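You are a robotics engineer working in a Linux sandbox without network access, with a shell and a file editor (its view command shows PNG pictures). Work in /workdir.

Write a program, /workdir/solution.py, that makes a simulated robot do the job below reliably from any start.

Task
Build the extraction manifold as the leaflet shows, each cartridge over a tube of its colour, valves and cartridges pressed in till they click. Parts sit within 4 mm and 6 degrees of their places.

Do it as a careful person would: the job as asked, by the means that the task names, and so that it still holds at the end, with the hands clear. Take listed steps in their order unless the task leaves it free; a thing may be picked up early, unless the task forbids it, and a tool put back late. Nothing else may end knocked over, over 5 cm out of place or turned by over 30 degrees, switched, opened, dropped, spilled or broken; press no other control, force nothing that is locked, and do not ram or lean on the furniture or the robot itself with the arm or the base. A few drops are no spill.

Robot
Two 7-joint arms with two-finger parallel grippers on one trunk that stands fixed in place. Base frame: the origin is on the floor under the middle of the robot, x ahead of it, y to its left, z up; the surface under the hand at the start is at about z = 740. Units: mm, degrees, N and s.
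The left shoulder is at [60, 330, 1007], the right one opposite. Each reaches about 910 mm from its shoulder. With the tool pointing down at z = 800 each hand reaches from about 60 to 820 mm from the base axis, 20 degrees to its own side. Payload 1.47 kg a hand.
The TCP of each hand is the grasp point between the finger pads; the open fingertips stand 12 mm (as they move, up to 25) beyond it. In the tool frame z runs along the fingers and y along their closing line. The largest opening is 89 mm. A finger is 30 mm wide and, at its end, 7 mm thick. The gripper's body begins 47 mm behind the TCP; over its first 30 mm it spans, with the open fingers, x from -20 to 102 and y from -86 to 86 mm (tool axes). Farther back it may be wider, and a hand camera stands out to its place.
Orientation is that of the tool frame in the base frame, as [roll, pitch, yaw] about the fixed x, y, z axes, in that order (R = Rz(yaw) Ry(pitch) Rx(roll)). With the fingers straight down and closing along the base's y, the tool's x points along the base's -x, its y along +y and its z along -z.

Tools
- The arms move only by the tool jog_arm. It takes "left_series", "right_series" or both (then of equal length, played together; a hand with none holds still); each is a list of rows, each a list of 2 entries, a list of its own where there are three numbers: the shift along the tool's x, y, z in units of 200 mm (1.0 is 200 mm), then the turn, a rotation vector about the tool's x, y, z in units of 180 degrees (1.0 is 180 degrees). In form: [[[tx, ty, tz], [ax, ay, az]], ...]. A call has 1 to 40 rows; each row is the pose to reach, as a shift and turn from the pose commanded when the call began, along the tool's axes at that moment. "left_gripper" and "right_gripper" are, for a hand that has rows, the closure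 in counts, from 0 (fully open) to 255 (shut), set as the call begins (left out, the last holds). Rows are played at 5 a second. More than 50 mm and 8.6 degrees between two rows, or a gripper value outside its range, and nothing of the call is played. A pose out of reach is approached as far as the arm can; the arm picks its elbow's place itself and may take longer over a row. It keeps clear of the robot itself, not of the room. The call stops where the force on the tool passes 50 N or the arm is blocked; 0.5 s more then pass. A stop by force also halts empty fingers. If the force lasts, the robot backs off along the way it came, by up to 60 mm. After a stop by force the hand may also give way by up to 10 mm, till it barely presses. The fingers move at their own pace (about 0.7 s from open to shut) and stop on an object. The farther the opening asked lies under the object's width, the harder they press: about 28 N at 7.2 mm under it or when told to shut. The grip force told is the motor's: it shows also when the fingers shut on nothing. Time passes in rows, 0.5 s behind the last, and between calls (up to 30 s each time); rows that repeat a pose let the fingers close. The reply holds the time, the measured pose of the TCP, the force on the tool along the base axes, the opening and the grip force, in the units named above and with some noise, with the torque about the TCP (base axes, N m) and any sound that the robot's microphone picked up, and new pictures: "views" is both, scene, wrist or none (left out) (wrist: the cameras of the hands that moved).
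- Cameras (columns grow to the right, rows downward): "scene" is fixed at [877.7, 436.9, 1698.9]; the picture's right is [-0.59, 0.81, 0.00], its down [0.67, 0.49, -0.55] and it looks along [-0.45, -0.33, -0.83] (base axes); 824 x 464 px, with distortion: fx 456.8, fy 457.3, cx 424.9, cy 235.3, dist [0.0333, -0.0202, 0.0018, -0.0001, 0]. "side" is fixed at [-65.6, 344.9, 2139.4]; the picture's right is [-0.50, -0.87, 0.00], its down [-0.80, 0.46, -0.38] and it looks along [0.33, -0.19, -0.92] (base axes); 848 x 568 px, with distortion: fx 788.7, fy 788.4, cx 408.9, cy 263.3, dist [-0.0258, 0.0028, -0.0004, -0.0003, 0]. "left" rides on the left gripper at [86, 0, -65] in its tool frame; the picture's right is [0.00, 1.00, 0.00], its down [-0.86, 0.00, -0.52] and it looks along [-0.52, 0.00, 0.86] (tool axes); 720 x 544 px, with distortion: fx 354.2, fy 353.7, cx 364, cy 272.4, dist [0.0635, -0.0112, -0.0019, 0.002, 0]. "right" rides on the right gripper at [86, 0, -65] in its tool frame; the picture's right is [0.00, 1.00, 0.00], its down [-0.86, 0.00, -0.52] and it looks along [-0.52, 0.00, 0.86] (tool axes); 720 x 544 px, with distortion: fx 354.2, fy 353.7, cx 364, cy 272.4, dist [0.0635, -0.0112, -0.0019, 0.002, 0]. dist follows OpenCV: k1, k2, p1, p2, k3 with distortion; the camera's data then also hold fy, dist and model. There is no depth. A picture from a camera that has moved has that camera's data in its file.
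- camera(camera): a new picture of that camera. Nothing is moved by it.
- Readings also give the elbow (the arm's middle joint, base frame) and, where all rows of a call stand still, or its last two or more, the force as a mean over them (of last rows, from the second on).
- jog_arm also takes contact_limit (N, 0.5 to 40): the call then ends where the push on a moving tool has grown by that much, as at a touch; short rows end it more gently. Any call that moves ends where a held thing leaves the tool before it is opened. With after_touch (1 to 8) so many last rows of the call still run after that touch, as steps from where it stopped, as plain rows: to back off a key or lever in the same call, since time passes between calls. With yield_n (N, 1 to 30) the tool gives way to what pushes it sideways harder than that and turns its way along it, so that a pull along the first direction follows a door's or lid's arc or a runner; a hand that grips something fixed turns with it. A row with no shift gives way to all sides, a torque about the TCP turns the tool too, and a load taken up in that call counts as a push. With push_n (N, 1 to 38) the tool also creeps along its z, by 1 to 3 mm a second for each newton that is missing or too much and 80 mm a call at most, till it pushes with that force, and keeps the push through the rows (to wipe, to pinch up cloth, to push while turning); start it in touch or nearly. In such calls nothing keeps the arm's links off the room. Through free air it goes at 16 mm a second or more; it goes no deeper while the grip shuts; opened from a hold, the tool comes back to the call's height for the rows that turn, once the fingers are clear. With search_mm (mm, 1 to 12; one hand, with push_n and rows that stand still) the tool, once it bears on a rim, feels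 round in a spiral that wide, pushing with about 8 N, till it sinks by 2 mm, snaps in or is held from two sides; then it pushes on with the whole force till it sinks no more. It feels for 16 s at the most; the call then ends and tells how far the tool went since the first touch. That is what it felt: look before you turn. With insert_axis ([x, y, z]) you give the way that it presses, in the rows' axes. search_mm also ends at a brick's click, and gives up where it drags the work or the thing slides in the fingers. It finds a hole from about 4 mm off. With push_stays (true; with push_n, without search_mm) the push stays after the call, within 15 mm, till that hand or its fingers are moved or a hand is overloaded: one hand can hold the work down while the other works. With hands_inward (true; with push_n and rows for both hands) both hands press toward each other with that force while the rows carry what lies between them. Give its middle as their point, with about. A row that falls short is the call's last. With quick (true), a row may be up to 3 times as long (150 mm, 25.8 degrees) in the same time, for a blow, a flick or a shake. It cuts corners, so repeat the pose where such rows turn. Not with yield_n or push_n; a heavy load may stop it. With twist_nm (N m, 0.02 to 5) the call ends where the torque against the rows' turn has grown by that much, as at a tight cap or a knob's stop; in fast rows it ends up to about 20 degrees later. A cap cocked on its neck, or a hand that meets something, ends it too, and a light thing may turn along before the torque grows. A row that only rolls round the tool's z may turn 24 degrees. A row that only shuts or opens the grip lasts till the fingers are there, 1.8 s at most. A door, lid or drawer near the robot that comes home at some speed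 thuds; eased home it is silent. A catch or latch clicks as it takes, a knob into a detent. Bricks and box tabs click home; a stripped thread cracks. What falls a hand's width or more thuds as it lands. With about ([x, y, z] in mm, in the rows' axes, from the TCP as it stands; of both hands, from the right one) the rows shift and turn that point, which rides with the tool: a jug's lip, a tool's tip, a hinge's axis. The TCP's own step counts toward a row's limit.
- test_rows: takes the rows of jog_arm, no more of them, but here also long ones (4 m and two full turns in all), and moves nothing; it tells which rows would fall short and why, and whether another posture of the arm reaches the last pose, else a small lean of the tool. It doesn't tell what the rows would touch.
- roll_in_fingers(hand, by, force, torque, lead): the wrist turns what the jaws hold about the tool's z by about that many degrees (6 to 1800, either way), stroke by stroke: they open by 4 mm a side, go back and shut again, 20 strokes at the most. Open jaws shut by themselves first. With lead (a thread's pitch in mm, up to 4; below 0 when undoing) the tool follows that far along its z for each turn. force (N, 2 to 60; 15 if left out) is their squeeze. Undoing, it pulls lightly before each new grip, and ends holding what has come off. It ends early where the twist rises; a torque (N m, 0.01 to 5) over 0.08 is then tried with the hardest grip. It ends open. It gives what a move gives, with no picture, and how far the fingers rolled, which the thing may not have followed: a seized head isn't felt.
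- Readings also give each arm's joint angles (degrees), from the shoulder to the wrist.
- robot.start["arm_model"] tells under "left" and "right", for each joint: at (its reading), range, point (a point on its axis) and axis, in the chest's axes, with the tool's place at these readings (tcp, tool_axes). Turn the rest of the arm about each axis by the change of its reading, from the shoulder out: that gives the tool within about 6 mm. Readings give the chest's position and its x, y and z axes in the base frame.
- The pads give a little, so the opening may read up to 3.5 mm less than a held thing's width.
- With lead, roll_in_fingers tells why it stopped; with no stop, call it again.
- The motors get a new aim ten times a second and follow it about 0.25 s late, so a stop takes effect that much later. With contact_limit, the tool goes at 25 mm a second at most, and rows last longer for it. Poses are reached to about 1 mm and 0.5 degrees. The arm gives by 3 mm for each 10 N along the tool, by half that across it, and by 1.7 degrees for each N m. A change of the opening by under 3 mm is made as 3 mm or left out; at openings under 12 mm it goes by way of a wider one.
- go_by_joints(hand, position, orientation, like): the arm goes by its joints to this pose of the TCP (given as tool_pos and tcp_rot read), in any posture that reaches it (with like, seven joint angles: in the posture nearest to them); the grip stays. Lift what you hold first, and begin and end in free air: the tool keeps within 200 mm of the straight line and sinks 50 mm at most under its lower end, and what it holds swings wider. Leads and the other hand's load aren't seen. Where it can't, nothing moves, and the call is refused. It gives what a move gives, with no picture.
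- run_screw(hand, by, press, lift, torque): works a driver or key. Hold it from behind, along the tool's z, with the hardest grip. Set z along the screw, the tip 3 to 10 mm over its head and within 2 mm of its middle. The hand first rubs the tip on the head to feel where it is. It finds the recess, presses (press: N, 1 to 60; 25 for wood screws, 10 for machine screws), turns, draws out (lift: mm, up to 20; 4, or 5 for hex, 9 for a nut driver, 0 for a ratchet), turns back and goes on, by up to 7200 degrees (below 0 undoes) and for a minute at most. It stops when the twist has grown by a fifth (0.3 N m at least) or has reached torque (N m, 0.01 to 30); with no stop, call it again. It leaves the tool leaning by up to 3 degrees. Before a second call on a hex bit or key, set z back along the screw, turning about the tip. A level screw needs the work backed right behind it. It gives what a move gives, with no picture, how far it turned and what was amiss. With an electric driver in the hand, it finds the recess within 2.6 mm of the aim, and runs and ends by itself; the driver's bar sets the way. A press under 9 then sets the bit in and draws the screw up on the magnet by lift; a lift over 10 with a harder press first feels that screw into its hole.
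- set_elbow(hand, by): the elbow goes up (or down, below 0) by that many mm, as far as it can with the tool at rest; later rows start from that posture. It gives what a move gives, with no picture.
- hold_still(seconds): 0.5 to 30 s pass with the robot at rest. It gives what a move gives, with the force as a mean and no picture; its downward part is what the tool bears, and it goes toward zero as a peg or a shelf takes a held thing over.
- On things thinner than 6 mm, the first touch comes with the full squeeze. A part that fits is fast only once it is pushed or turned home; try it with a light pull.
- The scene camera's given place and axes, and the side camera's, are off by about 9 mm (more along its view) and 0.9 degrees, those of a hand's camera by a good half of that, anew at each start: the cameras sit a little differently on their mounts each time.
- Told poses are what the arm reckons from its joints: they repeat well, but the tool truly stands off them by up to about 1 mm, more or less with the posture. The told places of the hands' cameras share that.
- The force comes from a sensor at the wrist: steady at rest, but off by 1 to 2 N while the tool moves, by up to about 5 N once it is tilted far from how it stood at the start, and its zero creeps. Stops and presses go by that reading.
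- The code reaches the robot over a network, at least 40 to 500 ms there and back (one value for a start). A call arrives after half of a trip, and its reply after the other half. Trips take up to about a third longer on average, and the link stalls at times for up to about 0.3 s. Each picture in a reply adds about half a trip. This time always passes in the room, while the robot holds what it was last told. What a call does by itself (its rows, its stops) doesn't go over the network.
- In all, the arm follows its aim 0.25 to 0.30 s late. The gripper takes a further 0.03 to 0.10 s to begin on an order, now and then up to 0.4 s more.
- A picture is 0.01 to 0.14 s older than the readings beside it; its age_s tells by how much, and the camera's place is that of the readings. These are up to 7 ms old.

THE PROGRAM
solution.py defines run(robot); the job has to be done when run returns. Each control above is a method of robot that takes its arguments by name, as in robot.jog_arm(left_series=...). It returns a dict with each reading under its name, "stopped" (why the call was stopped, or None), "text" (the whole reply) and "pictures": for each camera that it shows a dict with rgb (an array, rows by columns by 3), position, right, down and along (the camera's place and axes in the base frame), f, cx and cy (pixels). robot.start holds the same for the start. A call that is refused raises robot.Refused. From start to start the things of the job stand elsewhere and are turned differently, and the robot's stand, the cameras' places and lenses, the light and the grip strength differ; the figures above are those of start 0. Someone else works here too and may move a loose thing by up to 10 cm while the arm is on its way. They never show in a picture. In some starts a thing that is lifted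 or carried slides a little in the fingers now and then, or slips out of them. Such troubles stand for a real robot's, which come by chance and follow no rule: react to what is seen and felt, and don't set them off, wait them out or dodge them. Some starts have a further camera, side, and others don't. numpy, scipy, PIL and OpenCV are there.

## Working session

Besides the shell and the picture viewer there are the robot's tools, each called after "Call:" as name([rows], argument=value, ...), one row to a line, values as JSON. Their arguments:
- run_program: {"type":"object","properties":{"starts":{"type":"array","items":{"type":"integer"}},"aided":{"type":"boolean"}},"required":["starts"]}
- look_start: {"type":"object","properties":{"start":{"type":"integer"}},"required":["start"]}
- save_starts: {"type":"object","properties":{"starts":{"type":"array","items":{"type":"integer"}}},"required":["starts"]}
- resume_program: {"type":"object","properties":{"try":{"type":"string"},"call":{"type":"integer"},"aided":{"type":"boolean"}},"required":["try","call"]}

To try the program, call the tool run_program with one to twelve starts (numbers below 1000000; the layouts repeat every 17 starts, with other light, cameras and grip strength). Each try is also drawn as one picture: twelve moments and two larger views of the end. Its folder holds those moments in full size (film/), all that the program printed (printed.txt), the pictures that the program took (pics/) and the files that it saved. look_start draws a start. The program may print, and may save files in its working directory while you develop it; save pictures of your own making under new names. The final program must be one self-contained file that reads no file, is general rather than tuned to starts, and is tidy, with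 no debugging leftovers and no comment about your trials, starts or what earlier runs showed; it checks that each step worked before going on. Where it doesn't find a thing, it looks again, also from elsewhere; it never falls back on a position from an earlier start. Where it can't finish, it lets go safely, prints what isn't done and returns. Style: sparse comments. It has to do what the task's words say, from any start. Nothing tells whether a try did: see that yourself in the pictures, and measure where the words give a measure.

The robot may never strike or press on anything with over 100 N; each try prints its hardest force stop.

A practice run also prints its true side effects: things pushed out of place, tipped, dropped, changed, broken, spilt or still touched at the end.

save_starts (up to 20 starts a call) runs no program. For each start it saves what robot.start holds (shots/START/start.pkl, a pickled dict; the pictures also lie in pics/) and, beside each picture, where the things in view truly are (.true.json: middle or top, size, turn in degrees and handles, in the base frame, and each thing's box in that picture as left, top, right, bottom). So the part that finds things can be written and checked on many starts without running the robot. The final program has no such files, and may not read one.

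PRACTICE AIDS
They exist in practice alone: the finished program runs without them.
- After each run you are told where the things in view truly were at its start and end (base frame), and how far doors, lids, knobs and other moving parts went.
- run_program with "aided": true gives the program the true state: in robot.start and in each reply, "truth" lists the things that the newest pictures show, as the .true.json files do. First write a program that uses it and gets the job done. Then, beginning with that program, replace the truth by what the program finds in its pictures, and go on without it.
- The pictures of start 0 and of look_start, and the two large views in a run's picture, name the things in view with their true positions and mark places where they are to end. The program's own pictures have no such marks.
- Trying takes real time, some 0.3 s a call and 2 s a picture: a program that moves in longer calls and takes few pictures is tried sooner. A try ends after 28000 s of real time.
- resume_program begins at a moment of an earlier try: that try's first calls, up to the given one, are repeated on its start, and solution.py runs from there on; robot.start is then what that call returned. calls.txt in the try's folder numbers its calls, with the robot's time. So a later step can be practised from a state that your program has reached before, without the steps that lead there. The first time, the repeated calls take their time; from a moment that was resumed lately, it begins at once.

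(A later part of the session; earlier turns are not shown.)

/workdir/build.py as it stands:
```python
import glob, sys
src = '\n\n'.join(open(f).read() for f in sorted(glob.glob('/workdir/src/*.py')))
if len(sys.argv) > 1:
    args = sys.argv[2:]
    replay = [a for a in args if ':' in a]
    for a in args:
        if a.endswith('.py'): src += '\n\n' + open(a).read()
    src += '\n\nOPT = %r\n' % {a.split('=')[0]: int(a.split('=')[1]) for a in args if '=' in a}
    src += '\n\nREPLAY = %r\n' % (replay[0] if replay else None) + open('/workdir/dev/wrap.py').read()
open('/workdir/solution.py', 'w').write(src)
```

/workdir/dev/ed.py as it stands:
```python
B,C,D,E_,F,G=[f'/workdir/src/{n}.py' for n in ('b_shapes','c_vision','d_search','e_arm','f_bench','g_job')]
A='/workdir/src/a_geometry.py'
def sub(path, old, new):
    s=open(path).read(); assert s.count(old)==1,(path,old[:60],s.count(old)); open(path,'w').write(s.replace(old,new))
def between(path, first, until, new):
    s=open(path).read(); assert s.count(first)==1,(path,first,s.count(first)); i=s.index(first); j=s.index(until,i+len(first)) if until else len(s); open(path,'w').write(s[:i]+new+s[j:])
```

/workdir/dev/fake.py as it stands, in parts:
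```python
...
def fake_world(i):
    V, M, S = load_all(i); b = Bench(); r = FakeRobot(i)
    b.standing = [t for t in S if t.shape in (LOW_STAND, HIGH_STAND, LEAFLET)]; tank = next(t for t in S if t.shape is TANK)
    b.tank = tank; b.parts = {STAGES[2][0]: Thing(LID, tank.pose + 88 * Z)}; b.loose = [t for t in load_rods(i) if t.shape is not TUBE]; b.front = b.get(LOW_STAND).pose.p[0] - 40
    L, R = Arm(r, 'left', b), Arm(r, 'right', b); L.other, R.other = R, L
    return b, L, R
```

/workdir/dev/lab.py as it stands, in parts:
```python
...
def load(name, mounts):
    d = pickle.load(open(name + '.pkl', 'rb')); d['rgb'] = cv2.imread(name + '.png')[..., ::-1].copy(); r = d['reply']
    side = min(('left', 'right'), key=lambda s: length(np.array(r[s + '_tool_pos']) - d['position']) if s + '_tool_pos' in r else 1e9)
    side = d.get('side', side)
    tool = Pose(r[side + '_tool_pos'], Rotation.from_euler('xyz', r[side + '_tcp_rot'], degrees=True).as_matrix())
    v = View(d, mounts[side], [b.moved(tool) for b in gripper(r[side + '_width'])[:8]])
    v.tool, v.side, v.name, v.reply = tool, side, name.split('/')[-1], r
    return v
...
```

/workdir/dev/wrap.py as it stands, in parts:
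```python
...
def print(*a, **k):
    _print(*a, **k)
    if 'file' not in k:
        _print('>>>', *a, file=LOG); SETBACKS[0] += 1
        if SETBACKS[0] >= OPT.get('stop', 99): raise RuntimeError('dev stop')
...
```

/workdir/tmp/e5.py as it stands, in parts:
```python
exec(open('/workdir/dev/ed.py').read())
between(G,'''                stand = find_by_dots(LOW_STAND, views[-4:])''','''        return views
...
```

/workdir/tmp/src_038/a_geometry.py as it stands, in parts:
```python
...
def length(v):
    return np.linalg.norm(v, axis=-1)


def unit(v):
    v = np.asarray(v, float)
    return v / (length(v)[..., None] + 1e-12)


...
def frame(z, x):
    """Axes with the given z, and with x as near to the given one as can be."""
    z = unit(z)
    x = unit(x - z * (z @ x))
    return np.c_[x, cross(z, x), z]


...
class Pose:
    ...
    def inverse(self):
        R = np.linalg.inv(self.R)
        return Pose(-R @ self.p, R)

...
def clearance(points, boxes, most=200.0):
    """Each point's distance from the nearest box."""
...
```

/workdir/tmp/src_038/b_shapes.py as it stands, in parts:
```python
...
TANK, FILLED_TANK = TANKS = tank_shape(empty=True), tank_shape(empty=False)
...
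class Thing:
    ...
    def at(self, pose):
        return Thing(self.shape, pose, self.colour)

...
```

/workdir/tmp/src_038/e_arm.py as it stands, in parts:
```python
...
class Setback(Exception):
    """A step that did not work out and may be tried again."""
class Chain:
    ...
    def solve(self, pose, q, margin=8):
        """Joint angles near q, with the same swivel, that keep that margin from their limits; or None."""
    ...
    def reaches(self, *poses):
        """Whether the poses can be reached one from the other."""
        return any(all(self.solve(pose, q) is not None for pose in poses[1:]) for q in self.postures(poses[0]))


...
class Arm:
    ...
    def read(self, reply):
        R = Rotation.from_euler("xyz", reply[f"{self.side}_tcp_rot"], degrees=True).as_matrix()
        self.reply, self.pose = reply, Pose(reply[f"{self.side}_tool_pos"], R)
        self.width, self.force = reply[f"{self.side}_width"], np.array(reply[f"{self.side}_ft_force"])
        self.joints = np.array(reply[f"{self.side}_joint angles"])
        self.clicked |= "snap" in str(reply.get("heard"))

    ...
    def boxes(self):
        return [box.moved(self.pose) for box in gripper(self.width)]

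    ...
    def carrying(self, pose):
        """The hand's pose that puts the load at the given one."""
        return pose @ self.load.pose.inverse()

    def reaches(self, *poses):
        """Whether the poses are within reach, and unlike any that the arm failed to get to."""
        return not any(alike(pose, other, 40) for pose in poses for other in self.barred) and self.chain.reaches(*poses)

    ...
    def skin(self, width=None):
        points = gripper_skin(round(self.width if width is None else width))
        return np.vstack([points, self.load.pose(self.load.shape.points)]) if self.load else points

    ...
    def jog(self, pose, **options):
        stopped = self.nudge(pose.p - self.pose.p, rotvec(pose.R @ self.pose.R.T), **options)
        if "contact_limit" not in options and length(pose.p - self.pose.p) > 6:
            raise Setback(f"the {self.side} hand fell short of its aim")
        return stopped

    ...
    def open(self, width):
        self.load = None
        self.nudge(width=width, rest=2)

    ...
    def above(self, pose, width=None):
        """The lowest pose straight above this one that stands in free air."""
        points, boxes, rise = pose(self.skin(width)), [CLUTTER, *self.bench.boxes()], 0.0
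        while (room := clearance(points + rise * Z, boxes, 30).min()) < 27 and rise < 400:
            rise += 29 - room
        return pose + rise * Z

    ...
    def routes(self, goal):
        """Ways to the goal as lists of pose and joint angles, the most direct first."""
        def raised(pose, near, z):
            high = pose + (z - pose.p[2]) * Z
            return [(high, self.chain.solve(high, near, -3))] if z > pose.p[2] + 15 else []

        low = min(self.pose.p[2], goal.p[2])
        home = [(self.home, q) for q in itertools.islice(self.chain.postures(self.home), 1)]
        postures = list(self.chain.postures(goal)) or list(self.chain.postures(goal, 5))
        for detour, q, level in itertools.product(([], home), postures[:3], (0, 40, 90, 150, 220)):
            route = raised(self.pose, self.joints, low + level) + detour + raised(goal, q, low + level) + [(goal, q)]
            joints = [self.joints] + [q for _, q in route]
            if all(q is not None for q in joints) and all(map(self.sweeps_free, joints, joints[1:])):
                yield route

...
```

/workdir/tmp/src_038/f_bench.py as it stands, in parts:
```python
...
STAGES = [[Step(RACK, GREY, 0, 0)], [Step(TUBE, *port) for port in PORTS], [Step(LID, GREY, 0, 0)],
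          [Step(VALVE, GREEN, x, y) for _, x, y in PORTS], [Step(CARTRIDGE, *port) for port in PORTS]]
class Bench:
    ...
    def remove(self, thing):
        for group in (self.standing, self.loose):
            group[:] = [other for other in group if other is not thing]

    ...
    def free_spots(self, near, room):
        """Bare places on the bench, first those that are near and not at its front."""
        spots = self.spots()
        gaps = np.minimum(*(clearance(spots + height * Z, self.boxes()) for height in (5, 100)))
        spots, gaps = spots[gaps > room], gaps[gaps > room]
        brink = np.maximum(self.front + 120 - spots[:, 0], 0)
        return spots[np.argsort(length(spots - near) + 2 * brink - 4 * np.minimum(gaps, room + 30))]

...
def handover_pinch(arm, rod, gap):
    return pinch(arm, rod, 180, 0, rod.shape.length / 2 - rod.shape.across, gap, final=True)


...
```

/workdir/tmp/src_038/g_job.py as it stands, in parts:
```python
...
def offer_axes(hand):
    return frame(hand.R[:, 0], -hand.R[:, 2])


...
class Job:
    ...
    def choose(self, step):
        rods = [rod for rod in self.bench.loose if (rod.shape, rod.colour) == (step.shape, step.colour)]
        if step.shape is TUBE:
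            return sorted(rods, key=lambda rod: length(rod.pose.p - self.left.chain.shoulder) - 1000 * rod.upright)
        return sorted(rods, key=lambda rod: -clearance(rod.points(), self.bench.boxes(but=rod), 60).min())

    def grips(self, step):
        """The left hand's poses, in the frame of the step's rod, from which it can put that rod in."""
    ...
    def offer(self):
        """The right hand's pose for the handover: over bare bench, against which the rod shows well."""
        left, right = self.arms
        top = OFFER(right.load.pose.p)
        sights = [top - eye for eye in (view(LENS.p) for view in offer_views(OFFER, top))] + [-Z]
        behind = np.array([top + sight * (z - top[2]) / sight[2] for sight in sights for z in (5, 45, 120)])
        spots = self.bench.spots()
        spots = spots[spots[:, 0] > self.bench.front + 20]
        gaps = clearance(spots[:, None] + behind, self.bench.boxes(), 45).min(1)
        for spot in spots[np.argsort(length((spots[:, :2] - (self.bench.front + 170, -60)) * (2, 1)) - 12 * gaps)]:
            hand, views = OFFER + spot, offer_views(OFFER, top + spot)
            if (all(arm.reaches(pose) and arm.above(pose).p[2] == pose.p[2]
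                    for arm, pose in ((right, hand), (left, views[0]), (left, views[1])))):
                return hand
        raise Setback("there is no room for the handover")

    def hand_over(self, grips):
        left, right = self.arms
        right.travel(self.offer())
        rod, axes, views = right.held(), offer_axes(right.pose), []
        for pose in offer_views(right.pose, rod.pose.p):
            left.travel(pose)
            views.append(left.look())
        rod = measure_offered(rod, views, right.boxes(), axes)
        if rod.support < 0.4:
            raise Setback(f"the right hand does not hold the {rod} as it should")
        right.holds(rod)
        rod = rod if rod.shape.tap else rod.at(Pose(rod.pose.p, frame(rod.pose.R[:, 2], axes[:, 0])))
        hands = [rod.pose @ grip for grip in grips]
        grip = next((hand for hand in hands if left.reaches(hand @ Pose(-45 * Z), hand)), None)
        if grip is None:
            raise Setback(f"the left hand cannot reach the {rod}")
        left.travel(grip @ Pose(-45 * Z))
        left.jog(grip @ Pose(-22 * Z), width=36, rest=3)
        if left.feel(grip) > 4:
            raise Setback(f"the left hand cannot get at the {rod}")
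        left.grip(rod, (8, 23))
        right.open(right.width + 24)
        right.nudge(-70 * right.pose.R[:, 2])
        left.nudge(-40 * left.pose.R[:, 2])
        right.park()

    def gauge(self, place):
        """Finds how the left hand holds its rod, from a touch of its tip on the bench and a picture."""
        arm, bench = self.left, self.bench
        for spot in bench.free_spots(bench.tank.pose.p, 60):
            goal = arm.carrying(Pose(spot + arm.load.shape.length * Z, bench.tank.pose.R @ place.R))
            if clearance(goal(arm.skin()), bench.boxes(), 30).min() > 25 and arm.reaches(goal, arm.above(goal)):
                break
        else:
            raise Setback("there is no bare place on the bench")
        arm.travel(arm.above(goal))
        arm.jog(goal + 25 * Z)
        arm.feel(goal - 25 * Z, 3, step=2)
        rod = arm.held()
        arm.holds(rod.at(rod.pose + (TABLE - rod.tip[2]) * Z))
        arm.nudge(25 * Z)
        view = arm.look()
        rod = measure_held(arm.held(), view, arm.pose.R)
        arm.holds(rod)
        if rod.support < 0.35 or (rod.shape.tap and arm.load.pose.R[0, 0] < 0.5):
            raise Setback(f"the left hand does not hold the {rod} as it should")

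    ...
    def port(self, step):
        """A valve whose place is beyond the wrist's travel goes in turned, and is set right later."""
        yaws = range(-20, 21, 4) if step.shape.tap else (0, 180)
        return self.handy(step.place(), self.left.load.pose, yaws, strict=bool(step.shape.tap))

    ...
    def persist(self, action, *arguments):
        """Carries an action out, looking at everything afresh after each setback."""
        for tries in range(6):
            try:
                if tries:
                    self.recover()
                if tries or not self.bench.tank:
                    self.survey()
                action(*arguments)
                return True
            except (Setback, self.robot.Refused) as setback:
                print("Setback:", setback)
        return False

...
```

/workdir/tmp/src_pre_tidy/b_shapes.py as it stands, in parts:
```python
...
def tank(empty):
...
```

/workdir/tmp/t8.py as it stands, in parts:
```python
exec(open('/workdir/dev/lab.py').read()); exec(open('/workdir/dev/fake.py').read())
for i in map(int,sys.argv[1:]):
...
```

```bash
cd /workdir && cat tmp/a6.py; grep -n "# state" runs/038_start133/log.txt | awk -F'state ' '{print $2}' | tr '\n' ' '; sed -n 1023,1075p runs/038_start133/log.txt | cut -c1-150 | grep -v "overview"
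```

```text
exec(open('/workdir/dev/replay.py').read())
_travel=Arm.travel
def travel(self,goal):
    try: _travel(self,goal)
    except Setback:
        print('FAILED',self.side,self.pose.p,self.joints,'goal',goal.p,goal.R.round(2).tolist())
        for q in self.chain.postures(goal):
            print('  q',q)
            for level in (40,90,150,220):
                a=self.chain.solve(self.pose+level*Z,self.joints); b=self.chain.solve(goal+level*Z,q)
                print('     ',level,a,b, a is not None and b is not None and [self.sweeps_free(*p) for p in ((self.joints,a),(a,b),(b,q))])
        print('other',self.other.pose.p, 'goal room',clearance(goal(self.skin()),self.obstacles(),50).min())
        raise EndOfTape
Arm.travel=travel
job=replay(sys.argv[1],int(sys.argv[2]),int(sys.argv[3]))
67 87 107 127 147 167 187 193 217 235 284 330 381 434 483 567 575 639 686 754 920 1050 1117 1123 >>> Setback: the left arm found no free way
804 recover>open r [ 330.3 -539.7 1089.9] F [-1.3 -0.9  0.7] w 44.8  
805 put_away>tip_down>set_down>travel l [714.4 311.1 995.7] F [ 0.  -0.4 -1.1] w 19.2  
806 put_away>tip_down>set_down>travel l [ 538.3 -289.7  996.1] F [ 1.  -0.4  0.7] w 19.2  
807 put_away>tip_down>set_down>travel l [ 538.4 -289.1  958. ] F [ 1.  -0.5  0.7] w 19.2  
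808 put_away>tip_down>set_down>jog l [ 538.6 -289.7  841.9] F [ 0.7 -0.2  0.8] w 19.2  
809 tip_down>set_down>feel>jog l [ 538.6 -289.2  811.3] F [ 0.8 -0.5  1.4] w 19.2  touch
810 tip_down>set_down>let_go>open l [ 538.7 -289.2  811.3] F [ 0.9 -0.5  0.9] w 28.2  
811 tip_down>set_down>let_go>rise l [ 539.  -289.3  912.1] F [ 0.9 -0.4  0.6] w 28.2  
  # find_again lid [550.5 216.  857.4] yaw 1.7 TRUE err [-0.5  0.  -0.6] yaw 2.0 tilt 0 sup 0.94/377 moved [-0.3 -0.5 -1.3]
  # survey valve stand[435, -90]0.78 stand[672, -91]0.92 stand[545, -90]0.84 leaflet[818, 164]0.81 blue cartridge[824, -85]0.95 yellow cartridge[738, 
  # grasp_for red cartridge right final True open 32 yaw -180 lean 0 room 10.0
  # grasp_for red cartridge right final True open 32 yaw -180 lean 0 room 10.0
829 fetch>inspect_rod>views_of>travel r [ 510.4 -300.   929.7] F [-1.4 -0.7  0.7] w 89.0  
830 fetch>inspect_rod>views_of>look r [ 510.9 -300.   930. ] F [-1.2 -0.9  0.9] w 89.0 PIC 
831 fetch>inspect_rod>views_of>travel r [ 632.3 -326.4  913.3] F [-1.4 -0.9  0.4] w 89.0  
832 fetch>inspect_rod>views_of>look r [ 632.2 -326.7  913.2] F [-1.4 -0.9  0.7] w 89.0 PIC 
  # inspect_rod red cartridge [ 552.5 -310.4  748.7] ax [0.63, -0.78, -0.03] x [0.02, -0.02, 1.0] TRUE err [-0.5 -0.4 -0.3] yaw 13.0 tilt 88 sup 0.84/
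  # grasp_for red cartridge right final True open 32 yaw -180 lean 0 room 10.0
833 fetch>pick>travel r [ 559.2 -319.   908.6] F [-1.6 -1.1  0.7] w 89.0  
834 fetch>pick>jog r [ 559.6 -318.9  876.6] F [-1.4 -0.9  0.7] w 31.7  
835 pick>descend>feel>jog r [ 559.8 -319.1  792.1] F [-1.3 -1.1  1.1] w 31.7  
836 pick>descend>feel>jog r [ 559.4 -319.   766.3] F [-1.4 -1.2  0.7] w 31.7  
837 fetch>pick>grip r [ 559.5 -319.   766.3] F [-1.6 -1.1  0.8] w 15.7  
838 fetch>pick>rise r [ 559.  -318.9  910.9] F [-1.4 -0.9  0.3] w 15.4  
839 fetch>hand_over>travel r [ 575.7 -310.4  940.1] F [-1.4 -0.7  0.7] w 15.4  
840 fetch>hand_over>travel l [ 576.2 -225.1 1002.8] F [ 1.5 -1.8  1.3] w 88.3  
841 fetch>hand_over>look l [ 575.1 -226.3 1002. ] F [ 1.6 -1.8  1.3] w 88.3 PIC 
842 fetch>hand_over>travel l [ 575.9 -226.  1001.7] F [ 1.9 -1.7  1.6] w 88.3  
843 fetch>hand_over>look l [ 575.5 -226.3 1001.7] F [ 1.8 -1.7  1.5] w 88.3 PIC 
  # measure_offered red cartridge [ 575.  -289.2  936.5] ax [-0.0, -0.68, -0.73] x [0.0, -0.73, 0.68] TRUE err [-0.   0.8  1.5] yaw -82.0 tilt 43 sup 
844 fetch>hand_over>travel l [ 575.  -225.3 1005. ] F [ 1.4 -1.9  1.4] w 88.3  
845 fetch>hand_over>jog l [ 575.1 -241.4  987.7] F [ 1.6 -1.8  1.4] w 35.8  
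846 fetch>hand_over>feel>jog l [ 575.4 -256.8  972.4] F [ 1.4 -1.8  1.3] w 35.8  
847 fetch>hand_over>grip l [ 575.1 -257.   972.4] F [ 1.9 -1.4  1.3] w 19.5  
848 fetch>hand_over>open r [ 575.  -310.1  939.9] F [-1.4 -0.8  0.7] w 38.7  
```

```bash
cd /workdir && timeout 500 python3 tmp/a6.py 038_start133 754 804 2>&1 | cut -c1-260
```

```text
FAILED left [714.3 310.9 970.2] [  0.8  40.    1.9  59.6  -1.6  80.5 -86. ] goal [ 505.4  188.3 1009. ] [[0.03, -1.0, -0.0], [-1.0, -0.03, 0.02], [-0.02, -0.0, -1.0]]
  q [ 18.1  -1.5   0.  111.7  -1.   70.2 -69.9]
      40 [  0.9  41.7   1.9  50.2  -1.7  88.2 -86. ] [ 18.1  -2.1   0.  105.8  -0.9  76.6 -70. ] [np.True_, np.False_, np.True_]
      90 None [ 18.1  -1.6   0.   97.   -0.9  84.9 -70.1] False
      150 None [ 18.2   1.2   0.   83.8  -0.9  95.3 -70.2] False
      220 None [ 18.2   8.6   0.   61.9  -0.9 109.8 -70.4] False
  q [ -7.2  -1.7  25.  111.7  -0.2  70.1 -70.5]
      40 [  0.9  41.7   1.9  50.2  -1.7  88.2 -86. ] [ -7.4  -2.3  25.  105.8   0.1  76.6 -70.8] [np.True_, np.False_, np.True_]
      90 None [ -7.4  -1.7  25.   97.   -0.2  84.9 -70.7] False
      150 None [ -6.4   1.3  25.   83.8  -1.4  95.3 -69.8] False
      220 None [ -2.3   9.3  25.   61.9  -5.1 109.9 -67.6] False
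  q [ 43.4  -1.7 -25.  111.7  -1.7  70.2 -69.3]
      40 [  0.9  41.7   1.9  50.2  -1.7  88.2 -86. ] [ 43.7  -2.3 -25.  105.8  -1.9  76.7 -69.2] [np.True_, np.False_, np.True_]
      90 None [ 43.6  -1.7 -25.   97.   -1.6  84.9 -69.5] False
      150 None [ 42.7   1.3 -25.   83.8  -0.4  95.3 -70.6] False
      220 None [ 38.8   9.3 -25.   61.9   3.2 109.8 -73.2] False
  q [-32.7  -2.4  50.  111.7   1.   70.2 -71.4]
      40 [  0.9  41.7   1.9  50.2  -1.7  88.2 -86. ] [-33.3  -3.3  50.  105.8   1.7  76.6 -72. ] [np.True_, np.True_, np.True_]
      90 None [-33.2  -2.5  50.   97.    1.   84.9 -71.6] False
      150 None [-30.6   1.8  50.   83.8  -2.2  95.4 -69.2] False
      220 None [-21.2  12.1  50.   61.7 -10.7 110.6 -63.9] False
  q [ 68.9  -2.4 -50.  111.7  -2.9  70.2 -68.3]
      40 [  0.9  41.7   1.9  50.2  -1.7  88.2 -86. ] [ 69.5  -3.3 -50.  105.8  -3.5  76.7 -67.9] [np.True_, np.True_, np.True_]
      90 None [ 69.4  -2.4 -50.   97.   -2.8  84.9 -68.6] False
      150 None [ 67.    1.8 -50.   83.8   0.5  95.3 -71.3] False
      220 None [ 57.7  12.1 -50.   61.8   8.8 110.3 -76.9] False
other [ 330.2 -539.7 1089.9] goal room 28.999996174519303
```

```bash
cd /workdir && cat > tmp/e.py <<'EOF'
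exec(open('/workdir/dev/ed.py').read())
between(E_,'        def raised(pose, near, z):','            joints = [self.joints]','''        def withdrawn(pose, near, z, pull):
            inward = (self.chain.shoulder - pose.p) * (1, 1, 0)
            shift = max(z - pose.p[2], 0) * Z + np.clip(length(inward) - 500, 0, pull) * unit(inward)
            return [(pose + shift, self.chain.solve(pose + shift, near, -3))] if length(shift) > 15 else []

        heights = min(self.pose.p[2], goal.p[2]) + np.array([0, 40, 90, 150, 220])
        home = [(self.home, q) for q in itertools.islice(self.chain.postures(self.home), 1)]
        postures = list(self.chain.postures(goal)) or list(self.chain.postures(goal, 5))
        for detour, pull, q, z in itertools.product(([], home), (0, 150), postures[:3], heights):
            route = withdrawn(self.pose, self.joints, z, pull) + detour + withdrawn(goal, q, z, pull) + [(goal, q)]
''')
sub(G,'''            if (all(arm.reaches(pose) and arm.above(pose).p[2] == pose.p[2]
                    for arm, pose in ((right, hand), (left, views[0]), (left, views[1])))):
                return hand
''','''            poses = [(right, hand)] + [(left, view) for view in views]
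            if (all(arm.reaches(pose) and arm.above(pose).p[2] == pose.p[2] for arm, pose in poses)
                    and all(left.reaches(view @ Pose(70 * Z)) for view in views)):
                return hand
''')
sub(G,'''        if grip is None:
            raise Setback(f"the left hand cannot reach the {rod}")
''','''        if grip is None:
            right.barred.append(right.pose)
            raise Setback(f"the left hand cannot reach the {rod}")
''')
sub(G,'''            if clearance(goal(arm.skin()), bench.boxes(), 30).min() > 25 and arm.reaches(goal, arm.above(goal)):
''','''            if clearance(goal(arm.skin()), bench.boxes(), 30).min() > 25 and arm.reaches(goal, goal + 200 * Z):
''')
EOF
python3 tmp/e.py; grep -n "def routes" -A20 src/e_arm.py; cat dev/fake.py; cat > tmp/d9.py <<'EOF'
exec(open('/workdir/dev/lab.py').read()); exec(open('/workdir/dev/fake.py').read())
for i in map(int,sys.argv[1:]):
    b,L,R=fake_world(i); job=Job.__new__(Job); job.bench=b; job.left,job.right=job.arms=[L,R]
    b.tank.shape=FILLED_TANK; b.standing=[t for t in b.standing if t.shape not in PLATES]
    for st in (STAGES[0][0],STAGES[2][0]): b.parts[st]=Thing(st.shape,b.tank.pose@st.place())
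    out=[]
    for step in STAGES[3]+STAGES[4]:
        rods=job.choose(step)
        if not rods: continue
        rod=rods[0]; b.remove(rod)
        if rod.upright: continue
        g=handover_pinch(R,rod,8); R.load=rod.at(g.pose.inverse()@rod.pose); t0=time.time()
        try: hand=job.offer()
        except Setback: out.append('NONE'); continue
        held=R.load.at(hand@R.load.pose); ax=offer_axes(hand); R.load=None
        held=held if held.shape.tap else held.at(Pose(held.pose.p,frame(held.pose.R[:,2],ax[:,0])))
        ok=any(L.reaches(h@Pose(-45*Z),h@Pose(5*Z)) for h in (held.pose@g for g in job.grips(step)))
        place=step.place(); L.load=Thing(step.shape,job.grips(step)[0].inverse(),step.colour)
        place=job.port(step)
        for spot in b.free_spots(b.tank.pose.p, 60):
            goal = L.carrying(Pose(spot + L.load.shape.length * Z, b.tank.pose.R @ place.R))
            if clearance(goal(L.skin()), b.boxes(), 30).min() > 25 and L.reaches(goal, goal + 200 * Z): break
        else: spot=None
        L.load=None
        out.append(f'{hand.p[:2].round().astype(int).tolist()}{"" if ok else "UNREACH"}g{None if spot is None else spot[:2].round().astype(int).tolist()}'.replace(' ',''))
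    print(i,' '.join(k for k,_ in itertools.groupby(out)),flush=True)
EOF
timeout 560 python3 tmp/d9.py 0 1 2 3 4 5 6 7 8 9 10 11 12 13 14 15 16
```

```text
196:    def routes(self, goal):
197-        """Ways to the goal as lists of pose and joint angles, the most direct first."""
198-        def withdrawn(pose, near, z, pull):
199-            inward = (self.chain.shoulder - pose.p) * (1, 1, 0)
200-            shift = max(z - pose.p[2], 0) * Z + np.clip(length(inward) - 500, 0, pull) * unit(inward)
201-            return [(pose + shift, self.chain.solve(pose + shift, near, -3))] if length(shift) > 15 else []
202-
203-        heights = min(self.pose.p[2], goal.p[2]) + np.array([0, 40, 90, 150, 220])
204-        home = [(self.home, q) for q in itertools.islice(self.chain.postures(self.home), 1)]
205-        postures = list(self.chain.postures(goal)) or list(self.chain.postures(goal, 5))
206-        for detour, pull, q, z in itertools.product(([], home), (0, 150), postures[:3], heights):
207-            route = withdrawn(self.pose, self.joints, z, pull) + detour + withdrawn(goal, q, z, pull) + [(goal, q)]
208-            joints = [self.joints] + [q for _, q in route]
209-            if all(q is not None for q in joints) and all(map(self.sweeps_free, joints, joints[1:])):
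210-                yield route
211-
212-    def glide(self, q):
213-        """Follows in rows the way that the joints would take."""
214-        for part in np.split(np.linspace(self.joints, q, 61)[1:], 2):
215-            poses = [self.pose.inverse() @ self.chain.forward(angles)[0] for angles in part]
216-            self.play([(pose.p, rotvec(pose.R)) for pose in poses])
class FakeRobot:
    class Refused(Exception): pass
    def __init__(s, i): s.start = pickle.load(open(f'/workdir/shots/{i}/start.pkl', 'rb'))
def fake_world(i):
    V, M, S = load_all(i); b = Bench(); r = FakeRobot(i)
    b.standing = [t for t in S if t.shape in (LOW_STAND, HIGH_STAND, LEAFLET)]; tank = next(t for t in S if t.shape is TANK)
    b.tank = tank; b.parts = {STAGES[2][0]: Thing(LID, tank.pose + 88 * Z)}; b.loose = [t for t in load_rods(i) if t.shape is not TUBE]; b.front = b.get(LOW_STAND).pose.p[0] - 40
    L, R = Arm(r, 'left', b), Arm(r, 'right', b); L.other, R.other = R, L
    return b, L, R
0 [495,-290]g[515,450] [495,90]g[515,450] [495,110]g[575,130] [455,90]g[575,130]
1 [506,-290]g[466,350] [506,-310]g[466,350]
2 [474,-250]g[414,410] [454,-250]g[414,410] [474,-270]g[414,410] [454,-270]g[414,410] [474,-270]g[414,410] [454,-270]g[414,410]
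3 [425,110]g[465,450] [565,150]g[465,450] [525,150]g[465,450] [525,90]g[465,450]
4 [584,-290]g[464,450] [444,-310]g[464,450] [524,-270]g[464,450] [544,-250]g[464,450] [544,-250]g[484,390] [524,-270]g[484,390]
5 [555,-210]g[535,490] [595,-190]g[535,490] [615,-170]g[535,490] [575,-210]g[535,490] [575,-210]g[655,290] [555,-210]g[655,290]
6 [513,-310]g[573,370] [613,-270]g[573,370] [613,-290]g[573,370] [633,110]g[633,210]
7 [514,-370]g[614,330] [494,-350]g[614,330] [554,-310]g[614,330]
8 [635,50]g[575,370] [635,50]g[655,110]
9 [515,-290]g[515,370] [515,-290]g[415,430] [515,150]g[515,370] [515,-290]g[515,370] [535,150]g[515,370] [495,-270]g[515,370] [455,-290]g[515,370] [455,-270]g[515,370]
10 [525,-270]g[565,430] [525,-250]g[565,430] [505,-250]g[565,430] [525,-250]g[565,430] [505,-250]g[565,430] [525,-270]g[625,390] [505,-270]g[625,390] [525,-270]g[625,390]
11 [495,-190]g[495,470] [495,-190]g[555,490] [495,-190]g[495,470] [495,-190]g[455,490] [475,-210]g[555,490] [475,-210]g[455,450] [455,-210]g[455,450]
12 [614,230]g[674,270] [614,230]g[574,290] [514,230]g[574,290]
13 [475,310]g[535,330] [535,-370]g[535,330] [515,-370]g[535,330] [455,-370]g[535,330] [475,-370]g[535,330] [375,50]g[535,330]
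14 [515,-310]g[555,410] [515,-310]g[515,410] [515,-310]g[555,410] [515,-310]g[655,370] [555,-310]g[655,370] [575,-310]g[655,370]
15 [565,-290]g[465,390] [505,-310]g[565,410] [525,-310]g[465,390] [565,-290]g[645,370] [505,-310]g[645,370] [485,-310]g[465,390] [525,-310]g[465,390] [465,-270]g[465,390] [545,-250]g[465,390] [505,-270]g[465,390]
16 [465,-350]g[605,270] [505,30]g[605,270] [545,-350]g[605,270] [505,30]g[605,270] [565,50]g[625,90]
```

```bash
cd /workdir && cat > tmp/e.py <<'EOF'
exec(open('/workdir/dev/ed.py').read())
sub(E_,'''            raise Setback(f"the {self.side} hand fell short of its aim")
''','''            self.barred.append(pose)
            raise Setback(f"the {self.side} hand fell short of its aim")
''')
sub(G,'''        for tries in range(6):
            try:
                if tries:
''','''        for tries in range(9):
            if tries in (3, 6):
                self.left.barred, self.right.barred = [], []
            try:
                if tries:
''')
EOF
python3 tmp/e.py; sed -i 's/print(.FAILED./print("FAILED"/' tmp/a6.py; timeout 300 python3 tmp/a6.py 038_start133 754 804 2>&1 | cut -c1-200 | head -3; tail -3 tmp/replay/log.txt | cut -c1-200; python3 build.py dev && rm -rf tmp/src_039 && cp -r src tmp/src_039
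```

```text
  # measure_held red cartridge [714.8 313.2 801.9] ax [-0.0, -0.01, -1.0] x [0.03, -1.0, 0.01] TRUE err [-0.2  2.2 -0.1] yaw -73.0 tilt 0 sup 0.74/122 tipshift [-1.4 -0.1 -0. ] roll -0.0 tilt [0.9 0.1
803 aim>travel>travel>rise l [714.3 310.9 970.2] F [ 0.  -0.9 -0.7] w 19.2  
  # TAPE MISMATCH jog_arm go_by_joints
```

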